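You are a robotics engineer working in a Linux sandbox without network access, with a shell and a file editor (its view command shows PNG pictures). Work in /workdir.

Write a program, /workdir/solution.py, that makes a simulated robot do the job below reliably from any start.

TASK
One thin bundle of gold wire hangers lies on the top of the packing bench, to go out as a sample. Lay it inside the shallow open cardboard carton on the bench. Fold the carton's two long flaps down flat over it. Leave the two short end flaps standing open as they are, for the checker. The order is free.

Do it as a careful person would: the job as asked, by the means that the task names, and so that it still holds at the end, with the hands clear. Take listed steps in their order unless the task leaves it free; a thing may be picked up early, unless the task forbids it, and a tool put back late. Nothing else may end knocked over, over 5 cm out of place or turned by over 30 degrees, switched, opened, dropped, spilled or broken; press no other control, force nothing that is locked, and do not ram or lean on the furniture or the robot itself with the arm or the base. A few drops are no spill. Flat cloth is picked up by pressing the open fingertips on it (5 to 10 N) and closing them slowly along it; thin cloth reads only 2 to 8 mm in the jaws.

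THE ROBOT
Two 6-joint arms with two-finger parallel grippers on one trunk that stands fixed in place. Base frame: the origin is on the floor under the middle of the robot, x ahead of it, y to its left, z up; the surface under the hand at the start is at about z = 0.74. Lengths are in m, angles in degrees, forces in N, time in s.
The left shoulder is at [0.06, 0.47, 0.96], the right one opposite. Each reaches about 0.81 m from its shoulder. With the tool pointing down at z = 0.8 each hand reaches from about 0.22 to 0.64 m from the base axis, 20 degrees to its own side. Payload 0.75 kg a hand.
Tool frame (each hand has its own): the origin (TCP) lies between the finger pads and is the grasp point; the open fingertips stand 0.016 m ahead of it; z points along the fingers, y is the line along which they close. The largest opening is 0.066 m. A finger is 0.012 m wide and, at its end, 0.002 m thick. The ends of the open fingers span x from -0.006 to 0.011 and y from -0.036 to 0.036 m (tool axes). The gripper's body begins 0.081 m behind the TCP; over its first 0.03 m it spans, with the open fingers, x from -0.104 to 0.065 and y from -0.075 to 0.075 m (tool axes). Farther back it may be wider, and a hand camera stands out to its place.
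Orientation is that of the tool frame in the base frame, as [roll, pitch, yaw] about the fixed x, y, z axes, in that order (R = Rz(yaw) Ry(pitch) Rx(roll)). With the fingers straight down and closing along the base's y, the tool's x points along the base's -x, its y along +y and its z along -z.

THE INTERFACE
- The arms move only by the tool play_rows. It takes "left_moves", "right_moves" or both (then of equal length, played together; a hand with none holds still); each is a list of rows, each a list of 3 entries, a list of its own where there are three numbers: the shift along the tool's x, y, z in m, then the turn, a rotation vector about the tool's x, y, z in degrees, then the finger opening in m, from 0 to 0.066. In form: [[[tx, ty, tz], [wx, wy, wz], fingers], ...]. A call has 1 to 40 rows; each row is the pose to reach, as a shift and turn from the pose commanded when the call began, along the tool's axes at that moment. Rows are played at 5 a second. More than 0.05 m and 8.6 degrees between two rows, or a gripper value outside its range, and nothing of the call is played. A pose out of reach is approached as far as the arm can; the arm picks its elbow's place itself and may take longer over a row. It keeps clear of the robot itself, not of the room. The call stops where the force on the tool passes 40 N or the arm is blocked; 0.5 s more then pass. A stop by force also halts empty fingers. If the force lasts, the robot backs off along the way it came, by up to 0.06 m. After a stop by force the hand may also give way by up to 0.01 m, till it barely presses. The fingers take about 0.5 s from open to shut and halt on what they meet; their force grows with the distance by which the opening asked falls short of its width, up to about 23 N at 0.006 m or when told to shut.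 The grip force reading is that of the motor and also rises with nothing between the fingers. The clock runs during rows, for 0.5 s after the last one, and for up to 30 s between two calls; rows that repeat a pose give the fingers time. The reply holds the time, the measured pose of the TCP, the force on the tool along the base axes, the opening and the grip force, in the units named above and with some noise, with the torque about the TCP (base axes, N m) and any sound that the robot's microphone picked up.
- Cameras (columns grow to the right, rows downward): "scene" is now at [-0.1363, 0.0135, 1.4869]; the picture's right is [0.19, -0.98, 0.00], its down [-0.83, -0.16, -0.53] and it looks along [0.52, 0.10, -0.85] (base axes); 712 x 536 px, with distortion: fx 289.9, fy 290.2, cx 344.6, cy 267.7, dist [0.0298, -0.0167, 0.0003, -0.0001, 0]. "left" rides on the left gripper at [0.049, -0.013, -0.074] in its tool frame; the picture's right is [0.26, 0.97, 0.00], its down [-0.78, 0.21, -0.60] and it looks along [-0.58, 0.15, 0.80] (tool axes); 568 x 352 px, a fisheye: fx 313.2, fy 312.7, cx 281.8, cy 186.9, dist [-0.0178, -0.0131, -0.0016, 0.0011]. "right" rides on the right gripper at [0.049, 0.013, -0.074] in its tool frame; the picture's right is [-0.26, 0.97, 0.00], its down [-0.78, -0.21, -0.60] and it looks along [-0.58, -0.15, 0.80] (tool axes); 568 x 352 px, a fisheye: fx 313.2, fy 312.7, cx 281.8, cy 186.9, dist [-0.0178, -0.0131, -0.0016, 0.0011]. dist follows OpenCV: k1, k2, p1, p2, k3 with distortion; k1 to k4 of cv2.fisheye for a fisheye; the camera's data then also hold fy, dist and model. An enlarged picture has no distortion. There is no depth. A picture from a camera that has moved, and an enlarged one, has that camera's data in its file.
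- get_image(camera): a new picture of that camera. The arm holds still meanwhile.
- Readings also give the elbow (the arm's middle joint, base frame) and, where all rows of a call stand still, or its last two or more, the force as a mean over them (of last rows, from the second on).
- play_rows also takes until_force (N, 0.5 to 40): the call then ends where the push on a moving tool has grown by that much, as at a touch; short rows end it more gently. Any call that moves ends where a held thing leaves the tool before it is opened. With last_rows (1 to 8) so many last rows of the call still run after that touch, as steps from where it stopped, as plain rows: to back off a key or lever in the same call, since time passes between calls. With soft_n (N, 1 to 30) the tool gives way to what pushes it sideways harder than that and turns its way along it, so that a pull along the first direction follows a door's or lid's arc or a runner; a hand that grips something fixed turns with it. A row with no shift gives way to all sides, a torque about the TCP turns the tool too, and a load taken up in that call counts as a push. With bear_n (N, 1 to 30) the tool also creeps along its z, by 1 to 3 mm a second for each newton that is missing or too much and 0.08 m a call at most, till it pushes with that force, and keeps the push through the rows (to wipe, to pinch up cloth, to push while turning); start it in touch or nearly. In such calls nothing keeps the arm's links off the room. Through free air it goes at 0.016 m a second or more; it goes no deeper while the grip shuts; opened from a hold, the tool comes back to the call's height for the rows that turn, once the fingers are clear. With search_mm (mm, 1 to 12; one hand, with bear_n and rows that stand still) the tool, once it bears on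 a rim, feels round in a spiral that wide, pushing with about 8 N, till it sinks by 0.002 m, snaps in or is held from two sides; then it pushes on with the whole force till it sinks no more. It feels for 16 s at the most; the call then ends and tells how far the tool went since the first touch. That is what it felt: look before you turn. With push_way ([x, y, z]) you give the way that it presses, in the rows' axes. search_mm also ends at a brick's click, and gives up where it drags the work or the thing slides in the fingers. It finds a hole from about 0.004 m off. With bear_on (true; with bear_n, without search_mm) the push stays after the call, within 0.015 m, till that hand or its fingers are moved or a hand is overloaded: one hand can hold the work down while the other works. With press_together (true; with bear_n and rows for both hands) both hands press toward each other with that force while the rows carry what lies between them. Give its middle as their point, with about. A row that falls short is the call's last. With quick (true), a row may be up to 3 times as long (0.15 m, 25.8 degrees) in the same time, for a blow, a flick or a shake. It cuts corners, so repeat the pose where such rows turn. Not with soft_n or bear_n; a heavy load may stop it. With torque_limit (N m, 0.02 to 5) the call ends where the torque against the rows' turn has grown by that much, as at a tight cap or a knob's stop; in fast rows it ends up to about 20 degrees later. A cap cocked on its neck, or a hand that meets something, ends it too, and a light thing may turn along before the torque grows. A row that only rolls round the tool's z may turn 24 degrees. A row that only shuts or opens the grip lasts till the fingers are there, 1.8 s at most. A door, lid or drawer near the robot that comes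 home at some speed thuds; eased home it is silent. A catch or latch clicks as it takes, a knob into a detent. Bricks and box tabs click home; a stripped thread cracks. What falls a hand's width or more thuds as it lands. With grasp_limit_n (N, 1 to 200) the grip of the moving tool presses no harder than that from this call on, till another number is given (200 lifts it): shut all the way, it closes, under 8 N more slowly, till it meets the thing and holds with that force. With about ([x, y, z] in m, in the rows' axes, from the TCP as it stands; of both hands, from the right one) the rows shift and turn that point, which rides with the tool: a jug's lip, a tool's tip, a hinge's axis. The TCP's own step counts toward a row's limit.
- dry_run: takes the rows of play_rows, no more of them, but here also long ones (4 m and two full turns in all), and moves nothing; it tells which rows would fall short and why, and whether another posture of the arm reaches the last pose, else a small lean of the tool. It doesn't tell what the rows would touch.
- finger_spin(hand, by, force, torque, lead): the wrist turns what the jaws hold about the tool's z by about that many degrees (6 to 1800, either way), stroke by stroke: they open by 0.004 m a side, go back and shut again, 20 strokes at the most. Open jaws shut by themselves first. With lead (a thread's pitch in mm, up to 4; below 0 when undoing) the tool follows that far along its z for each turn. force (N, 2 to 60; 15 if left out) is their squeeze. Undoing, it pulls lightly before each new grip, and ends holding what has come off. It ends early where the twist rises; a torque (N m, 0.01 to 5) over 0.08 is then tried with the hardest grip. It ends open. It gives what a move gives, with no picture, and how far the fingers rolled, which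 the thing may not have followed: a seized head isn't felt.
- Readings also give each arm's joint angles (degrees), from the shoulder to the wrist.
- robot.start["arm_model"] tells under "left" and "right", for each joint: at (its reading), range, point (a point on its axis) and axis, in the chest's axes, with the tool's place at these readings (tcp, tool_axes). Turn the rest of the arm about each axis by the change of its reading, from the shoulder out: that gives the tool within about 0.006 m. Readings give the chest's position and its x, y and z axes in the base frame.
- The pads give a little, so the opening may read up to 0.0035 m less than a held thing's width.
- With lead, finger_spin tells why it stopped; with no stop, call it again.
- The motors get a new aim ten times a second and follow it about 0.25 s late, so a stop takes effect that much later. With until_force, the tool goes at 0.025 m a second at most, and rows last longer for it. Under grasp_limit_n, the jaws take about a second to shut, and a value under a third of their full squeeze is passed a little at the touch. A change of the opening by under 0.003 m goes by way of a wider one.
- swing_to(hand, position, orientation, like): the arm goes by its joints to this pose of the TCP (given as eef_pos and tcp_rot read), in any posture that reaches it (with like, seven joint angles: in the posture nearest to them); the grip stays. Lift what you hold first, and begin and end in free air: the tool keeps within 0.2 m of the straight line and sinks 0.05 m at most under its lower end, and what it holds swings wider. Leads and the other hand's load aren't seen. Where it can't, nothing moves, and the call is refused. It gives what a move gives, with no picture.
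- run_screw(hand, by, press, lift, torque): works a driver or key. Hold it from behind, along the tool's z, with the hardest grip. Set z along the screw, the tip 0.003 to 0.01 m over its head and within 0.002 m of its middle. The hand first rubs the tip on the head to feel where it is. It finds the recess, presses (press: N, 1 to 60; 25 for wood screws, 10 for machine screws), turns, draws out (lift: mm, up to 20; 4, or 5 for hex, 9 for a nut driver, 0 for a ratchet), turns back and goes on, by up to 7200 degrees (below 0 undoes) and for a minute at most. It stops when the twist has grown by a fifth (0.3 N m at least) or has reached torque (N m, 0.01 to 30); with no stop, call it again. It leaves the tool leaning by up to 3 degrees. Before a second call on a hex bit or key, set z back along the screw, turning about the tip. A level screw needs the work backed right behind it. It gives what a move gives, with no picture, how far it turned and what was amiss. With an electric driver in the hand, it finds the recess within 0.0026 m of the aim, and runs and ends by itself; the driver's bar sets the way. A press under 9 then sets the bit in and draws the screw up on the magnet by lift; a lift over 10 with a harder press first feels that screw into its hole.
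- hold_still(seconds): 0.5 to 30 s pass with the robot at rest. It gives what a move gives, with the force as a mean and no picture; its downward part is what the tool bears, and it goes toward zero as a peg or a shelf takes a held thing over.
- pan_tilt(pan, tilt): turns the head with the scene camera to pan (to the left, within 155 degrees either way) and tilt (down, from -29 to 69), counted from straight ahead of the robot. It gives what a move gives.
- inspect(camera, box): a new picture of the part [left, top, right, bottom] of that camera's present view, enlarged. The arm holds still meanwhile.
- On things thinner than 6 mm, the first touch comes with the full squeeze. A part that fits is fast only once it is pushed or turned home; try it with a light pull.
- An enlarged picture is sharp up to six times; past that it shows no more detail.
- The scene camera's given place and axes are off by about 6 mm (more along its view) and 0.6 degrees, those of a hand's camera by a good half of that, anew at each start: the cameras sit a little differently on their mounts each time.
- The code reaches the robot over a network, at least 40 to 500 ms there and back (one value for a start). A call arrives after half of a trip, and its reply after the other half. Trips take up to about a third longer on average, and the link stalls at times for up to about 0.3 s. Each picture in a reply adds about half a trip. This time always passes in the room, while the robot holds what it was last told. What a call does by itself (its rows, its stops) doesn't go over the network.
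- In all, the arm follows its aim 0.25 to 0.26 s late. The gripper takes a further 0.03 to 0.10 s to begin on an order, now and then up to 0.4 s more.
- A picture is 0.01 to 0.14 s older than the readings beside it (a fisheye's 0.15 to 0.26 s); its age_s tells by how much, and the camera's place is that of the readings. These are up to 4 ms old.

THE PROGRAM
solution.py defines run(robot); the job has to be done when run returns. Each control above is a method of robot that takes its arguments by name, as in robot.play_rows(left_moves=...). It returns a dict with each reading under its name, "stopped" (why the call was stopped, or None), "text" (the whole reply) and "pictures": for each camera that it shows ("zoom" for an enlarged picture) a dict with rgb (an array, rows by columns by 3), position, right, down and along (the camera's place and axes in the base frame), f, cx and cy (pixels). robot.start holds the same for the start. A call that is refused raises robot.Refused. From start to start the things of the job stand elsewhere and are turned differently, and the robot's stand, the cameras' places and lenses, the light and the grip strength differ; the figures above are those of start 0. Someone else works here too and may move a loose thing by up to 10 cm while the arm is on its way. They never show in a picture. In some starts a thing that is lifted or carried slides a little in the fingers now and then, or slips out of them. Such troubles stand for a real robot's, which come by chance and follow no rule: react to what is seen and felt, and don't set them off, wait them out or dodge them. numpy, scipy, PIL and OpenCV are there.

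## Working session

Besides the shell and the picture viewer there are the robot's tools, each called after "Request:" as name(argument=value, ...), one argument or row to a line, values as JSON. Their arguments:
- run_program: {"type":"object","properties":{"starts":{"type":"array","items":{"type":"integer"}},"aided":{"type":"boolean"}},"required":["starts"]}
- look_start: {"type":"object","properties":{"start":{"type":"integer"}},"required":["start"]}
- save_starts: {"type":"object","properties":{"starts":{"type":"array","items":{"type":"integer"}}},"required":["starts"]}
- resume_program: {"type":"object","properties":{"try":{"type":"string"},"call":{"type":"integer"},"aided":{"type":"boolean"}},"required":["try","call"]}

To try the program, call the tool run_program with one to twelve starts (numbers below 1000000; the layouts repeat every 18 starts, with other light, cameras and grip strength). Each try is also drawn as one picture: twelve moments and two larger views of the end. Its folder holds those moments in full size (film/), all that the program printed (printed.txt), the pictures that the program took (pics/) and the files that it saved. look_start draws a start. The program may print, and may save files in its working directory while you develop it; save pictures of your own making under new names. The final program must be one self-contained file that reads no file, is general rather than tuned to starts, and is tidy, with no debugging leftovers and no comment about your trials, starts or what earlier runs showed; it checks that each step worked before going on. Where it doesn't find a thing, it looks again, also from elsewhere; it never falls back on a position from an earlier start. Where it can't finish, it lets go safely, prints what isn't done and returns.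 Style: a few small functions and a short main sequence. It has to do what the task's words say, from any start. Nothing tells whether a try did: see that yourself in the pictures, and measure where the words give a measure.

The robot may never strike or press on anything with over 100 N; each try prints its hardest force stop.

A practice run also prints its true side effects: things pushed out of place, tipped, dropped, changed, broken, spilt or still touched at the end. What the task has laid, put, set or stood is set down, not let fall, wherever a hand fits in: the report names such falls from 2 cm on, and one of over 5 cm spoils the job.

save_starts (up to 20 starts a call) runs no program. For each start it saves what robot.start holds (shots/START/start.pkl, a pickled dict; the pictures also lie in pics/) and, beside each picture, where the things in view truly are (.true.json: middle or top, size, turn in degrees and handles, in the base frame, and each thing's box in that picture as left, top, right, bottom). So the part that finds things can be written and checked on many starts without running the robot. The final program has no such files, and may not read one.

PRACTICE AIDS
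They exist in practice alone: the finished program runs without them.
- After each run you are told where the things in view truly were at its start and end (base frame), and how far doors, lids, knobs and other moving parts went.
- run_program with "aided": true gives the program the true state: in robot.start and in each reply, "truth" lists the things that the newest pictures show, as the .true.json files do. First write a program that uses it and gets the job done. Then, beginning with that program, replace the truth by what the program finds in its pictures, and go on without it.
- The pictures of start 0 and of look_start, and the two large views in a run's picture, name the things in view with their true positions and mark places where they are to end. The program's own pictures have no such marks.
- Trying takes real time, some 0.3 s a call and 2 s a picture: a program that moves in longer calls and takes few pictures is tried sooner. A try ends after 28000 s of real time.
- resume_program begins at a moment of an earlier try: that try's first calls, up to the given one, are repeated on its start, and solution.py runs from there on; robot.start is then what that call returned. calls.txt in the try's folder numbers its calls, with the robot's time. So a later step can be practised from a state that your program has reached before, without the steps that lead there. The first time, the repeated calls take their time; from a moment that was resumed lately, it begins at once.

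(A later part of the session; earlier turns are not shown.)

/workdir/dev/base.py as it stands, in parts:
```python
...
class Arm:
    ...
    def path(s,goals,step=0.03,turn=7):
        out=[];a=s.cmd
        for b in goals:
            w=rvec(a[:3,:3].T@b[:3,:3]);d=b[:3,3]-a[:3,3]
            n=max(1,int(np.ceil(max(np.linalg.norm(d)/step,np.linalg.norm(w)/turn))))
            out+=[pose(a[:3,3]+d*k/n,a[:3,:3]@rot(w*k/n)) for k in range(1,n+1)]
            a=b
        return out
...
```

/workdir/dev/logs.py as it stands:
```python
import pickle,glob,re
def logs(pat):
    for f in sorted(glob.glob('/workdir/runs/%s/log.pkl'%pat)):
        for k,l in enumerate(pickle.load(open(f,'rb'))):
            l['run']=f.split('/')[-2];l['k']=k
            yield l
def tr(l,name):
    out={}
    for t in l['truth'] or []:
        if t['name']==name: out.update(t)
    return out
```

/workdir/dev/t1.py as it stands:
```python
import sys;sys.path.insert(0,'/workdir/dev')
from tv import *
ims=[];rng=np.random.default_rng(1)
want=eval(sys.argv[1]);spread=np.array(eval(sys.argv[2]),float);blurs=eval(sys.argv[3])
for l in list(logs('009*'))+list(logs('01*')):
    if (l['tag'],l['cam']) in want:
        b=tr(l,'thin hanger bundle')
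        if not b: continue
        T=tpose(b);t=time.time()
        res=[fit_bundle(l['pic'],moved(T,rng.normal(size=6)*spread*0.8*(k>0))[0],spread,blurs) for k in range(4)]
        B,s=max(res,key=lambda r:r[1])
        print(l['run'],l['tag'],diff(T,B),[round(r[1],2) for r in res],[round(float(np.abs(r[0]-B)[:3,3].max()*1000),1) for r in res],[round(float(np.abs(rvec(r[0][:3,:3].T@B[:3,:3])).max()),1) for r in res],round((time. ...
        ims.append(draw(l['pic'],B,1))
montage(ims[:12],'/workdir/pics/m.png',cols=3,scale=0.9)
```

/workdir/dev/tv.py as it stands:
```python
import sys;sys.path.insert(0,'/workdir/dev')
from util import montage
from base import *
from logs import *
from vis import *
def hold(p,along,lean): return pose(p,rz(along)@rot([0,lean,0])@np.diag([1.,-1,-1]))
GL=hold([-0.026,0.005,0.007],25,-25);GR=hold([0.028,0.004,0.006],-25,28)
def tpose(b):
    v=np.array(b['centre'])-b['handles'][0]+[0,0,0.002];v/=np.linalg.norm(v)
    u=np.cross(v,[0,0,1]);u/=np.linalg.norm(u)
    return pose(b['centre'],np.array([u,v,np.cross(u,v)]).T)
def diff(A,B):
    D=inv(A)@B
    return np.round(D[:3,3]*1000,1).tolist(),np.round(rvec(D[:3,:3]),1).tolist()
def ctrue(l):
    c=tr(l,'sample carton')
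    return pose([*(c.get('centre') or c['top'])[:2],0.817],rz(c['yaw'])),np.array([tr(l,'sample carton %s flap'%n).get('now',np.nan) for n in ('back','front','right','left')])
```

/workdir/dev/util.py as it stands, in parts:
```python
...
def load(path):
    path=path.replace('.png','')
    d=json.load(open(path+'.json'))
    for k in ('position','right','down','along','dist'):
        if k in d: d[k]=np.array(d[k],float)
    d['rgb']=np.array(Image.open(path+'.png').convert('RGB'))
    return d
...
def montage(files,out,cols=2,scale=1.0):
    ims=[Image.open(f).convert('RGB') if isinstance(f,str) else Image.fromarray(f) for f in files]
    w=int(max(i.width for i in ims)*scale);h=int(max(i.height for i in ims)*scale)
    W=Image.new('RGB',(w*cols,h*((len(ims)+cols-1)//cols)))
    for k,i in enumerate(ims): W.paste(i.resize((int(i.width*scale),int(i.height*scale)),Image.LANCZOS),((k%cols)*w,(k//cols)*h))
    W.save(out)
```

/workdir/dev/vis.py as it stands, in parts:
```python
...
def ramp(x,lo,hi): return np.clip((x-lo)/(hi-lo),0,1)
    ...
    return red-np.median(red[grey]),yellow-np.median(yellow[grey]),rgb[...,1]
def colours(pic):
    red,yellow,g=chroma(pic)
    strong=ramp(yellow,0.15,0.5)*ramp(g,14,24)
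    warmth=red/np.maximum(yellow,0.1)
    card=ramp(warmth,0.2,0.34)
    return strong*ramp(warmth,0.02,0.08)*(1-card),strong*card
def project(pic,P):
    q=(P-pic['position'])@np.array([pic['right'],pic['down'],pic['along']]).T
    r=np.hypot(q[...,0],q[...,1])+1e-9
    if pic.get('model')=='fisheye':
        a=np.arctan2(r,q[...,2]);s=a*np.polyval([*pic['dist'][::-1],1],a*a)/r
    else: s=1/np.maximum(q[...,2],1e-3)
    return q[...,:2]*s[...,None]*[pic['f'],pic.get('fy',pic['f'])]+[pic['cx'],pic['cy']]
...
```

View /workdir/pics/m.png

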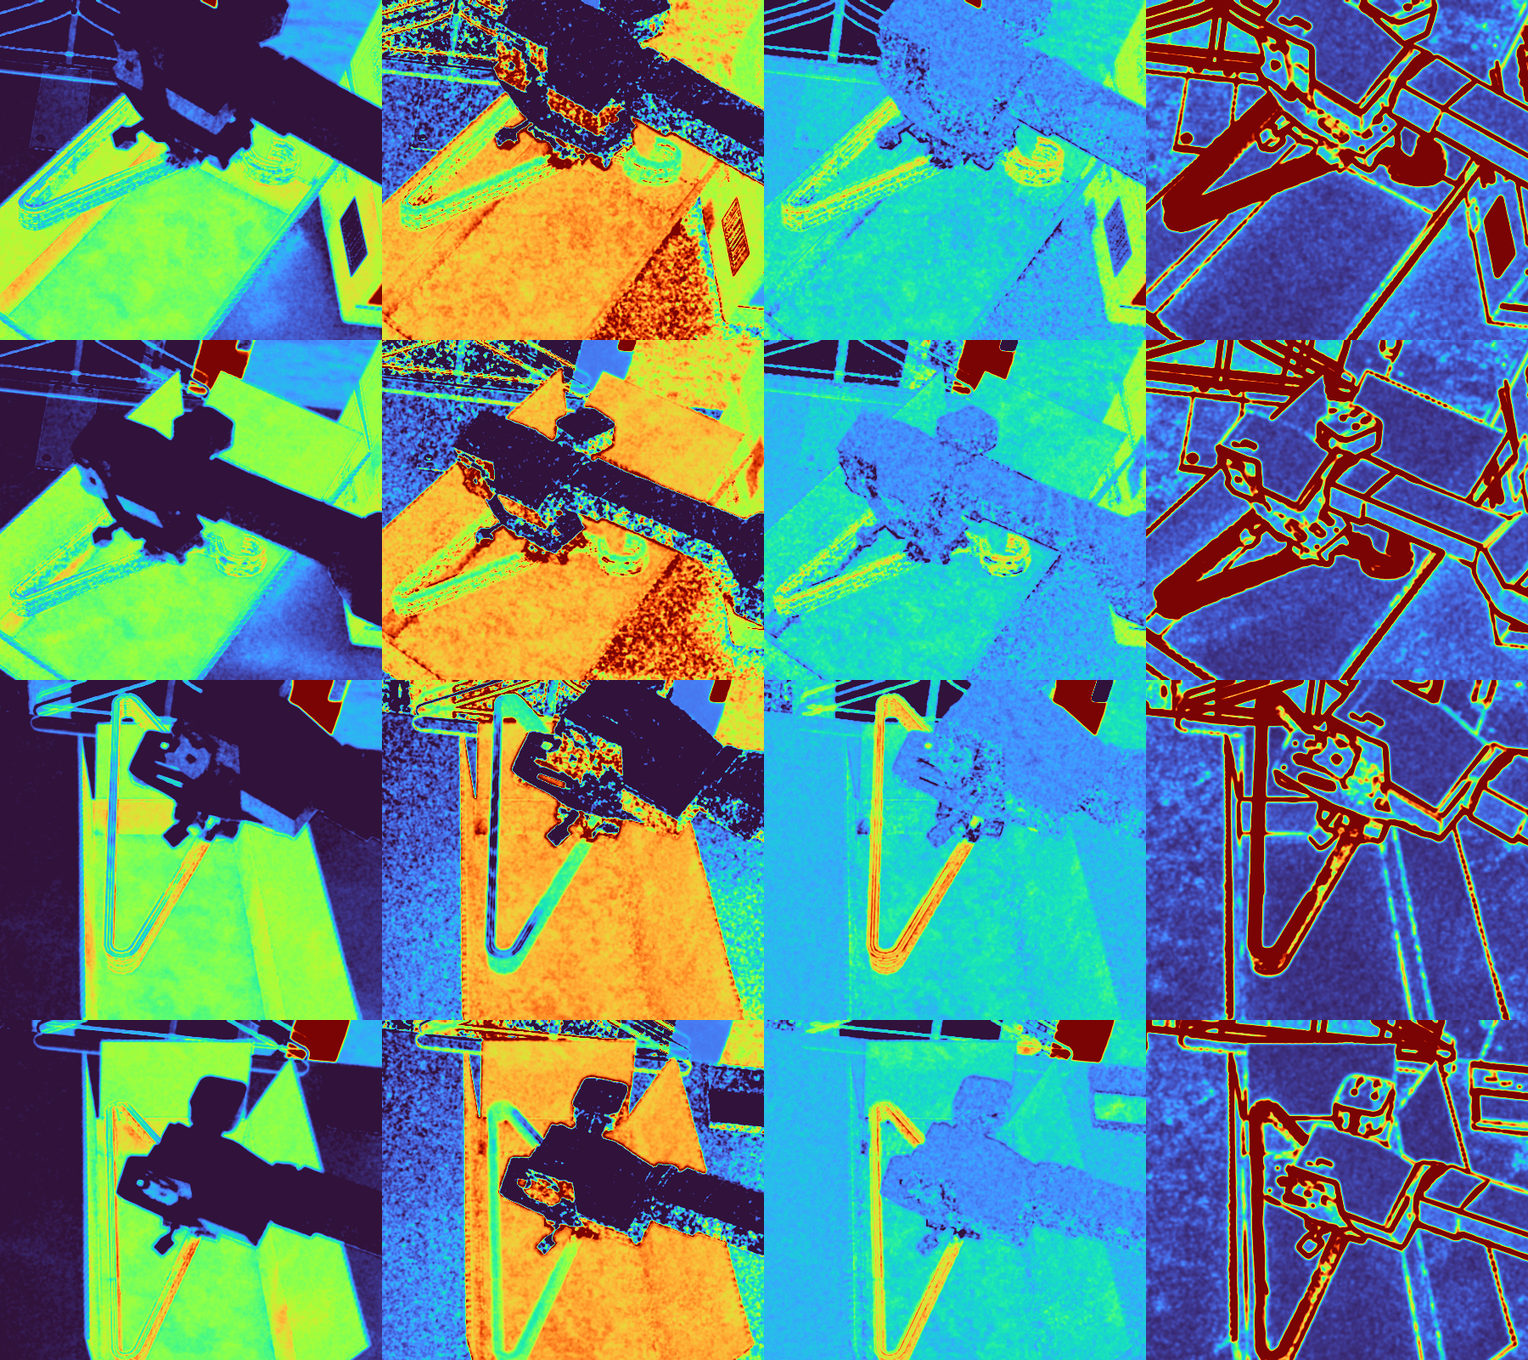

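```bash
cd /workdir && cat > dev/t.py <<'E'
import sys;sys.path.insert(0,'/workdir/dev')
from tv import *
from util import load
def chroma(pic,off=14):
    rgb=cv2.GaussianBlur(pic['rgb'].astype(np.float32),(0,0),0.8)+off
    red,yellow=np.log(rgb[...,0]/rgb[...,1]),np.log(rgb[...,1]/rgb[...,2])
    grey=(yellow<0.28)&(rgb[...,1]>40+off)
    return red-np.median(red[grey]),yellow-np.median(yellow[grey]),rgb[...,1],(np.median(red[grey]),np.median(yellow[grey]),grey.mean())
def st(p):
    r,y,g,wb=chroma(p);m=(y>0.3)&(g>50)
    w=r[m]/y[m]
    return np.round(wb,2),round(m.mean(),2),np.percentile(w,[10,25,50,75,90]).round(2),np.percentile(y[m],[25,75]).round(2)
for l in list(logs('009*'))+list(logs('010*')):
    if (l['tag'],l['cam']) in (('wide','scene'),('carton','zoom'),('bundle','zoom'),('above','left'),('handover','right')): print(l['run'],l['tag'],*st(l['pic']))
for i in range(18): print(i,*st(load('shots/%d/pics/000_scene'%i)))
E
python dev/t.py
```

```text
009_start0 wide [-0.01  0.06  0.55] 0.2 [0.04 0.21 0.27 0.36 0.4 ] [0.42 0.63]
009_start0 carton [0.01 0.14 0.54] 0.41 [0.3  0.4  0.43 0.46 0.47] [0.46 0.52]
009_start0 bundle [0.01 0.15 0.81] 0.08 [0.18 0.2  0.22 0.26 0.45] [0.44 0.54]
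009_start0 above [0.02 0.19 0.57] 0.1 [0.18 0.2  0.21 0.23 0.24] [0.44 0.65]
009_start0 handover [0.06 0.19 0.29] 0.31 [0.12 0.23 0.41 0.45 0.46] [0.5  0.57]
010_start19 wide [0.02 0.07 0.54] 0.22 [0.05 0.22 0.29 0.37 0.41] [0.38 0.61]
010_start19 carton [0.04 0.18 0.45] 0.4 [0.37 0.41 0.44 0.46 0.48] [0.44 0.5 ]
010_start19 bundle [0.03 0.16 0.79] 0.08 [0.16 0.2  0.22 0.37 0.46] [0.44 0.56]
010_start19 above [0.01 0.16 0.59] 0.11 [0.18 0.2  0.21 0.23 0.24] [0.42 0.6 ]
010_start19 handover [0.04 0.18 0.2 ] 0.32 [0.21 0.28 0.44 0.47 0.49] [0.48 0.54]
010_start21 wide [0.01 0.09 0.49] 0.2 [0.04 0.2  0.27 0.34 0.4 ] [0.39 0.64]
010_start21 carton [0.02 0.19 0.52] 0.34 [0.3  0.41 0.44 0.46 0.48] [0.45 0.52]
010_start21 bundle [0.02 0.19 0.75] 0.09 [0.17 0.21 0.25 0.45 0.47] [0.45 0.54]
010_start21 above [0.1  0.24 0.62] 0.11 [0.18 0.19 0.21 0.22 0.24] [0.43 0.6 ]
010_start21 wide [0.01 0.09 0.48] 0.2 [0.05 0.22 0.27 0.34 0.39] [0.43 0.63]
010_start21 carton [0.02 0.19 0.42] 0.46 [0.23 0.38 0.43 0.45 0.47] [0.45 0.51]
010_start21 bundle [0.02 0.12 0.43] 0.51 [0.22 0.37 0.39 0.41 0.43] [0.51 0.57]
010_start23 wide [0.02 0.07 0.58] 0.22 [0.05 0.22 0.29 0.38 0.41] [0.44 0.61]
010_start23 carton [0.03 0.16 0.48] 0.43 [0.28 0.33 0.43 0.46 0.48] [0.44 0.5 ]
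010_start23 bundle [0.03 0.16 0.82] 0.07 [0.16 0.19 0.21 0.22 0.24] [0.43 0.59]
010_start23 above [0.05 0.18 0.57] 0.12 [0.17 0.19 0.21 0.22 0.23] [0.43 0.61]
010_start23 wide [0.02 0.07 0.58] 0.22 [0.05 0.22 0.29 0.38 0.41] [0.44 0.61]
010_start23 carton [0.04 0.16 0.48] 0.43 [0.28 0.33 0.43 0.46 0.48] [0.44 0.5 ]
010_start23 bundle [0.03 0.16 0.82] 0.07 [0.15 0.19 0.2  0.22 0.24] [0.42 0.56]
010_start23 above [0.05 0.18 0.57] 0.12 [0.17 0.19 0.2  0.22 0.23] [0.42 0.57]
010_start23 wide [0.02 0.07 0.58] 0.22 [0.05 0.22 0.29 0.38 0.41] [0.44 0.6 ]
010_start23 carton [0.03 0.16 0.48] 0.43 [0.28 0.33 0.43 0.46 0.48] [0.44 0.5 ]
010_start23 bundle [0.03 0.16 0.82] 0.07 [0.15 0.19 0.21 0.22 0.24] [0.43 0.58]
010_start23 above [0.05 0.18 0.6 ] 0.13 [0.17 0.19 0.2  0.22 0.23] [0.43 0.58]
010_start23 handover [0.04 0.15 0.35] 0.17 [0.2  0.22 0.33 0.46 0.48] [0.47 0.55]
010_start28 wide [0.16 0.17 0.52] 0.2 [0.05 0.23 0.3  0.37 0.41] [0.36 0.61]
010_start28 carton [0.18 0.27 0.35] 0.47 [0.29 0.39 0.43 0.46 0.48] [0.45 0.5 ]
010_start28 bundle [0.18 0.27 0.74] 0.07 [0.18 0.2  0.21 0.23 0.25] [0.44 0.6 ]
010_start28 above [0.02 0.22 0.64] 0.12 [0.18 0.19 0.21 0.22 0.23] [0.42 0.59]
010_start28 handover [0.01 0.2  0.38] 0.15 [0.18 0.22 0.27 0.41 0.43] [0.43 0.54]
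010_start28 wide [0.16 0.17 0.52] 0.2 [0.05 0.23 0.3  0.37 0.41] [0.36 0.61]
010_start28 carton [0.18 0.27 0.31] 0.5 [0.27 0.34 0.43 0.46 0.47] [0.45 0.5 ]
010_start28 bundle [0.18 0.26 0.67] 0.22 [0.2  0.36 0.43 0.46 0.48] [0.44 0.48]
010_start29 wide [0.07 0.14 0.47] 0.19 [0.05 0.21 0.28 0.37 0.41] [0.42 0.62]
010_start29 carton [0.08 0.23 0.38] 0.39 [0.26 0.33 0.43 0.45 0.47] [0.45 0.52]
010_start29 bundle [0.08 0.23 0.78] 0.03 [0.16 0.2  0.23 0.29 0.4 ] [0.35 0.52]
010_start29 above [0.07 0.24 0.6 ] 0.11 [0.18 0.19 0.21 0.22 0.23] [0.43 0.58]
010_start29 handover [0.05 0.21 0.32] 0.21 [0.18 0.23 0.43 0.46 0.47] [0.49 0.57]
010_start30 wide [0.08 0.13 0.56] 0.19 [0.05 0.21 0.27 0.35 0.4 ] [0.43 0.61]
010_start30 carton [0.1  0.22 0.56] 0.36 [0.32 0.42 0.44 0.46 0.48] [0.45 0.48]
010_start30 bundle [0.09 0.22 0.81] 0.07 [0.15 0.18 0.2  0.22 0.24] [0.43 0.58]
010_start30 above [0.11 0.23 0.57] 0.11 [0.18 0.19 0.21 0.22 0.23] [0.43 0.59]
010_start30 handover [0.07 0.2  0.24] 0.28 [0.21 0.26 0.42 0.46 0.48] [0.46 0.57]
0 [-0.01  0.06  0.56] 0.19 [0.06 0.23 0.29 0.36 0.41] [0.35 0.63]
1 [0.02 0.12 0.47] 0.17 [0.04 0.11 0.26 0.34 0.44] [0.49 0.74]
2 [-0.04  0.01  0.66] 0.17 [0.06 0.23 0.31 0.38 0.42] [0.39 0.59]
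3 [0.04 0.13 0.51] 0.2 [0.05 0.19 0.27 0.35 0.41] [0.4  0.68]
4 [0.   0.01 0.57] 0.19 [0.07 0.23 0.29 0.39 0.41] [0.5  0.63]
5 [0.   0.08 0.55] 0.16 [0.04 0.14 0.27 0.4  0.44] [0.49 0.69]
6 [0.03 0.1  0.51] 0.19 [0.07 0.22 0.27 0.35 0.41] [0.44 0.61]
7 [0.01 0.14 0.58] 0.18 [0.04 0.21 0.28 0.4  0.45] [0.48 0.59]
8 [0.   0.08 0.51] 0.19 [0.05 0.23 0.3  0.36 0.41] [0.34 0.61]
9 [0.02 0.1  0.5 ] 0.19 [0.04 0.17 0.26 0.36 0.42] [0.49 0.65]
10 [-0.    0.1   0.59] 0.18 [0.05 0.2  0.26 0.36 0.41] [0.49 0.63]
11 [-0.    0.04  0.52] 0.16 [0.07 0.22 0.26 0.39 0.42] [0.52 0.61]
12 [0.05 0.1  0.62] 0.16 [0.07 0.23 0.29 0.38 0.42] [0.46 0.6 ]
13 [0.04 0.12 0.57] 0.21 [0.07 0.23 0.3  0.37 0.41] [0.41 0.61]
14 [0.   0.11 0.52] 0.18 [0.05 0.2  0.27 0.36 0.41] [0.48 0.65]
15 [0.03 0.14 0.48] 0.21 [0.04 0.14 0.26 0.34 0.4 ] [0.51 0.71]
16 [0.   0.09 0.53] 0.19 [0.05 0.21 0.27 0.35 0.41] [0.46 0.63]
17 [0.02 0.08 0.57] 0.18 [0.05 0.21 0.27 0.36 0.41] [0.45 0.63]
```

```bash
cd /workdir && python - <<'E'
s=open('dev/vis.py').read()
a=s.index('def chroma');b=s.index('def project')
s=s[:a]+'''def colours(pic):
    r,g,b=np.log(cv2.GaussianBlur(pic['rgb'].astype(np.float32),(0,0),0.7)+14).transpose(2,0,1)
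    grey=g-b<max(0.42,np.percentile(g-b,5))
    grey&=g>=np.median(g[grey])
    red,yellow=r-g-np.median((r-g)[grey]),g-b-np.median((g-b)[grey])
    gold=ramp(0.45*yellow-red,0.02,0.11)*ramp(red,-0.12,-0.05)
    return gold,ramp(yellow,0.15,0.35)*(1-gold)
'''+s[b:]
open('dev/vis.py','w').write(s)
E
python dev/t3.py bundle,took,hover0.21,hover0.14,laid; python dev/t1.py "[('handover','right')]" "[.01,.01,.01,3,3,3]" "(16,8,4,2)"
```

```text
009_start0 bundle rel ([-0.6, 0.3, 8.0], [1.0, 1.4, 0.2]) rel0 ([-0.8, -1.5, 8.1], [1.0, 1.4, 0.4]) 0.09 [0.68, 0.69, 0.69] [2.0, 0.5, 0.0] [0.3, 0.1, 0.0]
009_start0 took rel ([4.1, -7.7, 19.1], [-2.3, -6.9, -1.0]) rel0 ([4.2, -8.3, 19.8], [-2.3, -6.9, -0.9]) 0.47 [0.48, 0.48, 0.44] [0.0, 0.3, 1.4] [0.0, 0.5, 6.1]
009_start0 hover0.21 rel ([-2.7, -8.8, 9.8], [0.5, -1.8, -0.1]) rel0 ([-2.8, -9.1, 10.1], [0.6, -1.8, -0.1]) 0.69 [0.67, 0.67, 0.67] [0.1, 0.7, 0.0] [0.1, 0.1, 0.0]
009_start0 hover0.14 rel ([-2.1, -6.5, 10.9], [0.5, -2.1, -0.6]) rel0 ([-2.6, -6.4, 10.9], [0.5, -2.2, -0.5]) 0.67 [0.66, 0.66, 0.66] [2.7, 1.4, 0.0] [0.8, 0.5, 0.0]
009_start0 laid rel ([5.3, 5.0, -6.6], [-1.5, 6.6, 3.2]) rel0 ([4.9, -2.0, -6.3], [-1.5, 6.5, 3.9]) 0.78 [0.31, 0.3, 0.31] [10.7, 18.6, 0.0] [2.9, 6.0, 0.0]
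010_start19 bundle rel ([1.9, -7.2, 4.0], [0.7, 1.8, 1.5]) rel0 ([0.2, -7.2, 3.9], [0.8, 1.8, 1.4]) 0.11 [0.7, 0.71, 0.7] [3.0, 0.0, 5.7] [0.5, 0.0, 1.0]
010_start19 took rel ([5.2, -5.8, 5.3], [0.1, -2.3, 1.9]) rel0 ([5.4, -5.8, 4.7], [0.2, -2.3, 2.0]) 0.44 [0.59, 0.59, 0.59] [0.6, 0.0, 3.1] [0.2, 0.0, 2.2]
010_start19 hover0.21 rel ([-1.8, -8.0, 6.0], [0.2, -2.4, 0.8]) rel0 ([-2.3, -7.4, 5.7], [0.0, -2.4, 0.8]) 0.64 [0.66, 0.66, 0.66] [0.6, 0.0, 0.3] [0.4, 0.0, 0.1]
010_start19 hover0.14 rel ([-1.9, -5.2, 6.9], [0.1, -3.5, -0.2]) rel0 ([-2.0, -5.1, 6.4], [0.1, -3.6, -0.2]) 0.7 [0.66, 0.66, 0.66] [2.9, 2.0, 0.0] [0.9, 0.7, 0.0]
010_start19 laid rel ([-2.8, -5.9, 7.6], [0.7, 2.0, 0.9]) rel0 ([-0.1, -17.7, 6.6], [0.6, 2.0, 2.3]) 0.79 [0.25, 0.25, 0.25] [2.9, 0.0, 4.3] [0.5, 0.0, 4.0]
010_start21 bundle rel ([2.7, -9.7, 10.4], [0.5, 1.1, 1.1]) rel0 ([1.5, -10.3, 10.8], [0.5, 1.1, 1.0]) 0.16 [0.67, 0.67, 0.66] [4.3, 0.0, 8.2] [0.5, 0.0, 1.0]
010_start21 bundle rel ([0.6, -6.9, 7.4], [-0.4, -1.5, 1.2]) rel0 ([0.8, -7.2, 8.2], [-0.5, -1.4, 0.7]) 0.25 [0.6, 0.6, 0.6] [0.4, 0.0, 0.7] [0.6, 0.0, 0.1]
010_start23 bundle rel ([-1.4, 0.2, 7.6], [-1.0, 0.5, -0.3]) rel0 ([-1.6, -0.2, 7.6], [-1.0, 0.5, -0.3]) 0.0 [0.71, 0.71, 0.71] [1.0, 0.0, 2.2] [0.1, 0.0, 0.4]
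010_start23 bundle rel ([-2.7, 1.6, 5.1], [-0.6, 0.9, -0.3]) rel0 ([-2.9, 1.6, 5.1], [-0.6, 0.9, -0.3]) 0.0 [0.72, 0.72, 0.72] [3.2, 3.6, 0.0] [0.3, 0.4, 0.0]
010_start23 bundle rel ([-1.3, -1.0, 8.3], [-0.9, 0.4, -0.3]) rel0 ([-1.0, -0.8, 8.3], [-0.9, 0.4, -0.3]) 0.0 [0.71, 0.71, 0.71] [0.0, 0.1, 1.7] [0.0, 0.1, 0.2]
010_start23 took rel ([-1.6, 4.3, 5.2], [0.2, -1.4, 1.6]) rel0 ([-1.4, 3.5, 5.1], [0.3, -1.2, 1.8]) 0.5 [0.65, 0.65, 0.65] [4.0, 0.0, 2.2] [3.0, 0.0, 1.9]
010_start28 bundle rel ([-1.6, 4.9, -6.3], [0.1, 0.4, 0.1]) rel0 ([-1.8, 5.3, -6.4], [0.1, 0.4, 0.1]) 0.0 [0.69, 0.69, 0.69] [2.3, 0.0, 1.5] [0.5, 0.0, 0.4]
010_start28 took rel ([-5.9, -2.1, 2.0], [0.4, -2.8, 1.0]) rel0 ([-6.7, -1.0, 0.7], [0.5, -2.9, 0.9]) 0.32 [0.6, 0.59, 0.6] [0.3, 1.3, 0.0] [0.1, 0.6, 0.0]
010_start28 bundle rel ([-1.5, -2.2, 0.5], [1.0, 1.9, 0.8]) rel0 ([-2.4, -1.4, 0.6], [1.0, 1.9, 0.6]) 0.24 [0.72, 0.72, 0.73] [5.4, 6.8, 0.0] [2.1, 2.4, 0.0]
010_start29 bundle rel ([-0.4, -14.2, 18.2], [-0.1, 2.5, 1.5]) rel0 ([-0.4, -14.1, 18.3], [-0.1, 2.5, 1.5]) 0.0 [0.42, 0.43, 0.41] [4.6, 0.0, 6.7] [1.5, 0.0, 1.6]
010_start29 took rel ([6.1, -1.2, 3.9], [0.0, 0.3, 4.9]) rel0 ([6.0, -1.6, 4.0], [-0.0, 0.3, 5.1]) 0.34 [0.37, 0.37, 0.37] [2.7, 6.8, 0.0] [0.9, 5.5, 0.0]
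010_start29 hover0.21 rel ([8.8, 7.9, 8.8], [-1.2, -6.8, 1.3]) rel0 ([8.3, 7.3, 8.0], [-1.1, -6.7, 1.4]) 0.42 [0.2, 0.2, 0.2] [0.0, 7.2, 0.8] [0.0, 2.5, 0.5]
010_start29 hover0.14 rel ([2.7, 5.1, 5.8], [-1.1, -4.3, -0.8]) rel0 ([2.5, 4.8, 5.8], [-0.9, -4.3, -0.8]) 0.54 [0.18, 0.18, 0.18] [3.3, 2.3, 0.0] [0.2, 0.7, 0.0]
010_start29 laid rel ([2.1, 0.7, 4.1], [-0.7, -0.4, 0.6]) rel0 ([0.4, -8.0, 2.9], [-0.8, -0.2, -0.3]) 0.67 [0.54, 0.54, 0.52] [0.0, 0.3, 8.0] [0.0, 0.4, 3.0]
010_start30 bundle rel ([-0.3, -2.1, -3.2], [-0.5, -0.3, 0.2]) rel0 ([-0.2, -2.4, -3.3], [-0.5, -0.3, 0.2]) 0.0 [0.67, 0.67, 0.67] [1.4, 0.0, 0.4] [0.3, 0.0, 0.1]
010_start30 took rel ([-4.8, -2.6, 5.6], [0.0, -0.3, 2.5]) rel0 ([-4.7, -1.5, 4.1], [-0.0, -0.3, 2.3]) 0.49 [0.64, 0.64, 0.64] [0.7, 2.0, 0.0] [0.5, 1.9, 0.0]
010_start30 hover0.21 rel ([13.2, -6.3, 18.1], [0.2, -3.9, 0.5]) rel0 ([11.8, -5.4, 15.7], [0.2, -4.0, 0.2]) 0.52 [0.49, 0.5, 0.5] [1.6, 0.8, 0.0] [0.7, 0.4, 0.0]
010_start30 hover0.14 rel ([6.3, -2.2, 10.3], [1.3, -3.1, -0.3]) rel0 ([6.0, -2.3, 9.8], [1.4, -3.1, -0.3]) 0.62 [0.49, 0.48, 0.49] [4.0, 7.4, 0.0] [0.5, 0.9, 0.0]
010_start30 laid rel ([2.5, -0.1, 3.5], [-0.3, -1.8, -0.1]) rel0 ([2.5, -2.5, 3.2], [-0.4, -1.7, -0.4]) 0.6 [0.64, 0.63, 0.63] [0.0, 2.6, 2.8] [0.0, 0.8, 0.7]
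009_start0 handover ([-3.6, -5.3, 1.3], [0.7, -6.0, 1.9]) [0.35, 0.36, 0.35, 0.36] [0.2, 0.0, 0.3, 0.2] [0.1, 0.0, 0.2, 0.1] 0.56
010_start19 handover ([6.8, -5.4, 2.4], [6.3, -8.1, 3.4]) [0.33, 0.32, 0.33, 0.33] [3.5, 3.9, 0.0, 3.5] [3.8, 1.4, 0.0, 4.0] 0.56
010_start23 handover ([3.3, -2.8, 3.9], [-4.0, -0.4, -3.8]) [0.34, 0.3, 0.34, 0.34] [3.6, 8.3, 0.0, 3.8] [3.9, 6.4, 0.0, 3.9] 0.66
010_start28 handover ([-0.5, -1.9, 4.5], [2.3, -2.1, 1.0]) [0.39, 0.37, 0.39, 0.37] [0.0, 0.7, 0.1, 3.9] [0.0, 0.9, 0.1, 4.1] 0.55
010_start29 handover ([7.7, -5.7, 7.7], [0.1, -0.4, -3.5]) [0.29, 0.28, 0.29, 0.29] [0.0, 0.3, 4.9, 4.6] [0.0, 0.3, 5.8, 6.1] 0.53
010_start30 handover ([7.7, 4.4, -0.6], [1.9, -3.0, 3.7]) [0.37, 0.39, 0.37, 0.36] [0.4, 0.0, 0.4, 0.6] [0.6, 0.0, 0.4, 1.0] 0.53
```

```bash
cd /workdir && cat > dev/t.py <<'E'
import sys;sys.path.insert(0,'/workdir/dev')
from tv import *
ims=[]
for l in list(logs('009*'))+list(logs('010*')):
    if l['tag']=='folded': ims.append(l['pic']['rgb'][:480]);print(l['run'],ctrue(l)[1])
montage(ims,'/workdir/pics/m.png',cols=4,scale=0.62)
E
python dev/t.py
```

```text
009_start0 [ 90.  -20.6 -30.  -31.7]
009_start0 [ 89.9 -15.1 -30.    nan]
010_start19 [ 90.  -21.5   nan -31.6]
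010_start19 [ 89.9  90.    nan -31.6]
010_start29 [-10.  90. -30.  nan]
010_start29 [ 90.   89.8 -30.    nan]
010_start30 [ -9.9  89.9   nan -30. ]
010_start30 [ 90.   89.8   nan -30.1]
```

View /workdir/pics/m.png

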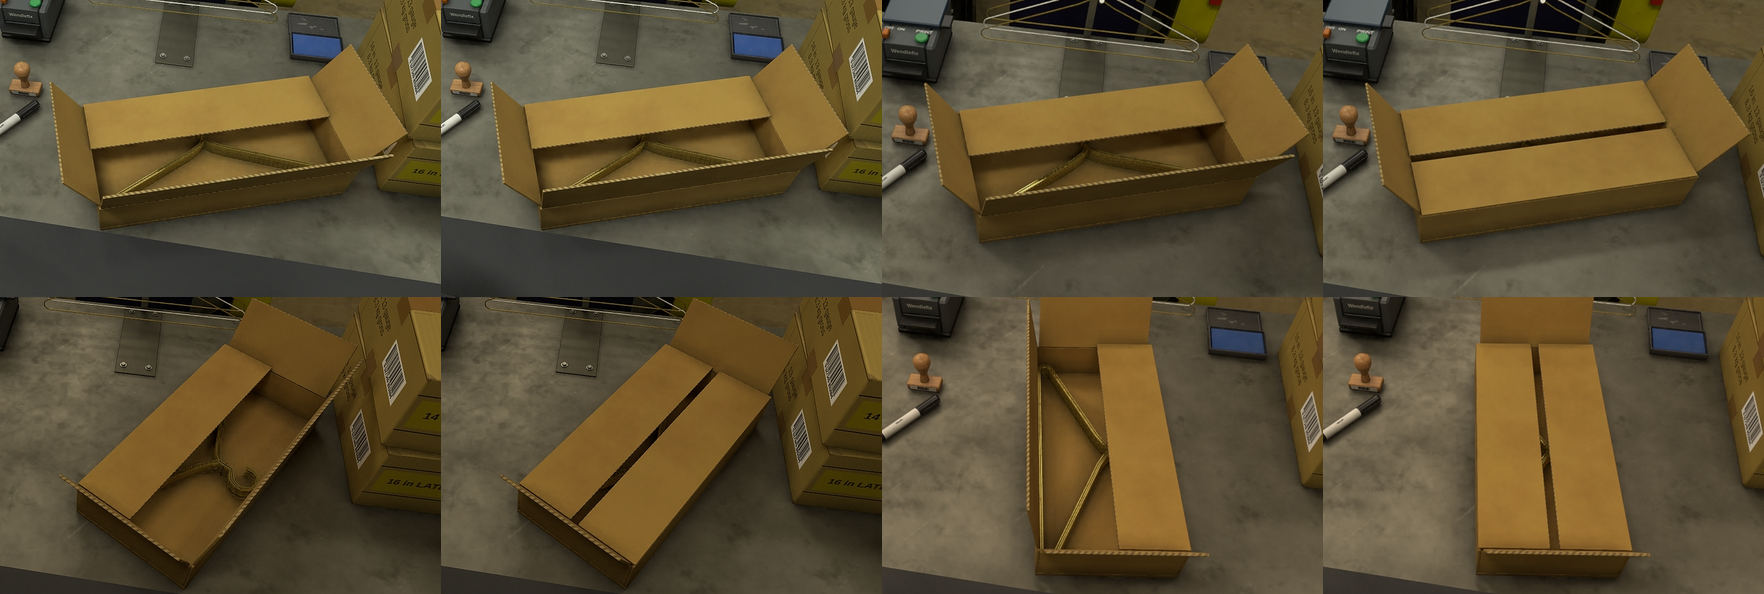

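```bash
cd /workdir && cat > dev/t.py <<'E'
import json,glob,numpy as np
for i in range(18):
    t=json.load(open(glob.glob('/workdir/shots/%d/pics/*scene*.true.json'%i)[0]))['things']
    d={}
    for x in t: d.setdefault(x['name'],{}).update(x)
    c=d['sample carton'];a=np.radians(c['yaw']);v=np.array([-np.sin(a),np.cos(a)])
    print(i,c['centre'][:2],c['yaw'],'B',d['thin hanger bundle']['centre'][:2],'H',[x['centre'][:2] for x in t if x['name']=='wire hanger'][:1],'lab',d.get('old returns label',{}).get('centre'),'stamp',d.get('rubber stamp',{}).get('centre'),[(c['centre'][:2]+s*0.175*v).round(2).tolist() for s in(1,-1)])
E
python dev/t.py; grep -h -A12 "^fold" runs/009_start0/printed.txt | cut -c1-260 | head -40
```

```text
0 [0.397, -0.067] -72.0 B [0.378, 0.503] H [[0.725, 0.015]] lab [0.45, -0.46, 1.011] stamp [0.5, 0.3, 0.779] [[0.56, -0.01], [0.23, -0.12]]
1 [0.492, -0.063] -71.0 B [0.378, 0.453] H [] lab [0.45, -0.51, 1.011] stamp [0.5, 0.25, 0.779] [[0.66, -0.01], [0.33, -0.12]]
2 [0.404, -0.043] 106.0 B [0.378, 0.503] H [] lab [0.45, -0.46, 1.011] stamp [0.5, 0.3, 0.779] [[0.24, -0.09], [0.57, 0.01]]
3 [0.436, -0.009] -52.0 B [0.378, 0.503] H [] lab [0.45, -0.46, 1.011] stamp [0.5, 0.3, 0.779] [[0.57, 0.1], [0.3, -0.12]]
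4 [0.432, -0.068] -116.0 B [0.378, 0.503] H [] lab [0.45, -0.46, 1.011] stamp [0.5, 0.3, 0.779] [[0.59, -0.14], [0.27, 0.01]]
5 [0.46, -0.132] 174.0 B [0.428, 0.503] H [] lab [0.5, -0.46, 1.011] stamp [0.55, 0.3, 0.779] [[0.44, -0.31], [0.48, 0.04]]
6 [0.429, -0.059] 112.0 B [0.378, 0.503] H [] lab [0.45, -0.46, 1.011] stamp [0.5, 0.3, 0.779] [[0.27, -0.12], [0.59, 0.01]]
7 [0.5, -0.078] -70.0 B [0.428, 0.453] H [] lab None stamp [0.55, 0.25, 0.779] [[0.66, -0.02], [0.34, -0.14]]
8 [0.374, -0.022] 92.0 B [0.378, 0.553] H [] lab [0.45, -0.41, 1.011] stamp [0.5, 0.35, 0.779] [[0.2, -0.03], [0.55, -0.02]]
9 [0.44, -0.05] -47.0 B [0.378, 0.503] H [] lab [0.45, -0.46, 1.011] stamp [0.5, 0.3, 0.779] [[0.57, 0.07], [0.31, -0.17]]
10 [0.526, -0.219] 17.0 B [0.478, 0.403] H [] lab None stamp None [[0.47, -0.05], [0.58, -0.39]]
11 [0.459, -0.129] 150.0 B [0.428, 0.503] H [] lab [0.5, -0.46, 1.011] stamp [0.55, 0.3, 0.779] [[0.37, -0.28], [0.55, 0.02]]
12 [0.472, -0.033] 9.0 B [0.478, 0.503] H [] lab None stamp None [[0.44, 0.14], [0.5, -0.21]]
13 [0.444, -0.02] 64.0 B [0.378, 0.503] H [] lab [0.45, -0.46, 1.011] stamp [0.5, 0.3, 0.779] [[0.29, 0.06], [0.6, -0.1]]
14 [0.464, -0.053] -96.0 B [0.378, 0.453] H [] lab [0.45, -0.51, 1.011] stamp [0.5, 0.25, 0.779] [[0.64, -0.07], [0.29, -0.03]]
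15 [0.473, -0.122] -67.0 B [0.378, 0.453] H [[0.725, -0.035]] lab [0.45, -0.51, 1.011] stamp [0.5, 0.25, 0.779] [[0.63, -0.05], [0.31, -0.19]]
16 [0.447, -0.008] 130.0 B [0.428, 0.503] H [] lab [0.5, -0.46, 1.011] stamp [0.55, 0.3, 0.779] [[0.31, -0.12], [0.58, 0.1]]
17 [0.425, -0.009] -61.0 B [0.378, 0.503] H [] lab [0.45, -0.46, 1.011] stamp [0.5, 0.3, 0.779] [[0.58, 0.08], [0.27, -0.09]]
fold 1 left -0.14
outside left t 80.8 pos [0.5003, 0.1149, 0.8937] rot [-179.8, 0.1, -161.0] err [-0.1 -2.2  5.7] [-0.2 -0.2 -0. ] F [-9.0, 6.1, 1.3] T [0.1, 0.02, 0.01] w 0.0002 17.2 q [38.9, 49.0, 0.0, 44.5, 0.0, 86.3, 57.9] 
([('back ', -10.0), ('front', -20.6), ('left ', -31.6)], [0.39, -0.069, 0.777], -71.0)
75 left t 84.5 pos [0.3921, 0.0384, 0.8544] rot [179.6, 0.1, -161.0] err [0.5 3.2 3.3] [0.4 0.  0. ] F [-11.7, 16.2, 1.1] T [0.29, 0.17, -0.06] w 0.0002 17.2 q [52.5, 45.3, 0.0, 59.1, -0.2, 75.9, 71.4] 
([('back ', 78.6), ('front', -20.6), ('left ', -31.6), ('right', -30.0)], [0.39, -0.069, 0.777], -71.0)
flat left t 86.6 pos [0.3945, 0.0339, 0.8375] rot [-179.4, 0.4, -161.1] err [ 3.3 -1.2 16.5] [-0.4 -0.6 -0.1] F [3.2, -2.9, 18.8] T [0.36, 0.4, -0.09] w 0.0002 17.0 q [52.6, 46.8, 0.0, 59.6, -0.2, 72.9, 71.5] 
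([('back ', 90.3), ('front', -20.6), ('left ', -31.6), ('right', -30.0)], [0.39, -0.069, 0.777], -71.0)
([('back ', 90.0), ('front', -20.6), ('left ', -31.7), ('right', -30.0)], [0.39, -0.069, 0.777], -71.0)
fold -1 left -0.14
outside left t 100.0 pos [0.1887, 0.0094, 0.8943] rot [179.4, -0.5, 18.9] err [ 0.3 -0.3  6.3] [-0.4 -0.7 -0.1] F [1.6, -3.3, 5.3] T [0.25, 0.12, -0.03] w 0.0002 16.8 q [74.6, 28.2, 0.0, 81.7, -0.6, 69.5, -86.4] 
([('back ', 90.0), ('front', -20.6), ('left ', -31.7), ('right', -30.0)], [0.39, -0.069, 0.777], -71.0)
75 left t 103.4 pos [0.2058, 0.0173, 0.891] rot [-179.1, 0.4, -67.6] err [-118.8    5.2   39.9] [-0.  -1.1 93.4] F [-3.5, 9.6, -2.3] T [-0.33, 0.0, 0.05] w 0.0002 17.9 q [72.5, 28.6, 0.0, 81.7, -0.9, 70.1, -174.8] 
([('back ', 90.0), ('front', -19.4), ('left ', -31.7), ('right', -30.0)], [0.39, -0.069, 0.777], -71.0)
flat left t 105.6 pos [0.2066, 0.0147, 0.8679] rot [-179.2, -0.4, -67.8] err [-118.4    2.4   46.9] [-0.8 -0.6 93.2] F [0.7, -3.3, 4.9] T [0.24, 0.2, 0.07] w 0.0002 17.6 q [72.5, 30.3, 0.0, 83.5, -0.9, 65.8, -174.9] 
([('back ', 89.9), ('front', -15.3), ('left ', -31.7), ('right', -30.0)], [0.39, -0.069, 0.777], -71.0)
([('back ', 89.9), ('front', -15.1), ('right', -30.0)], [0.39, -0.069, 0.777], -71.0)
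```

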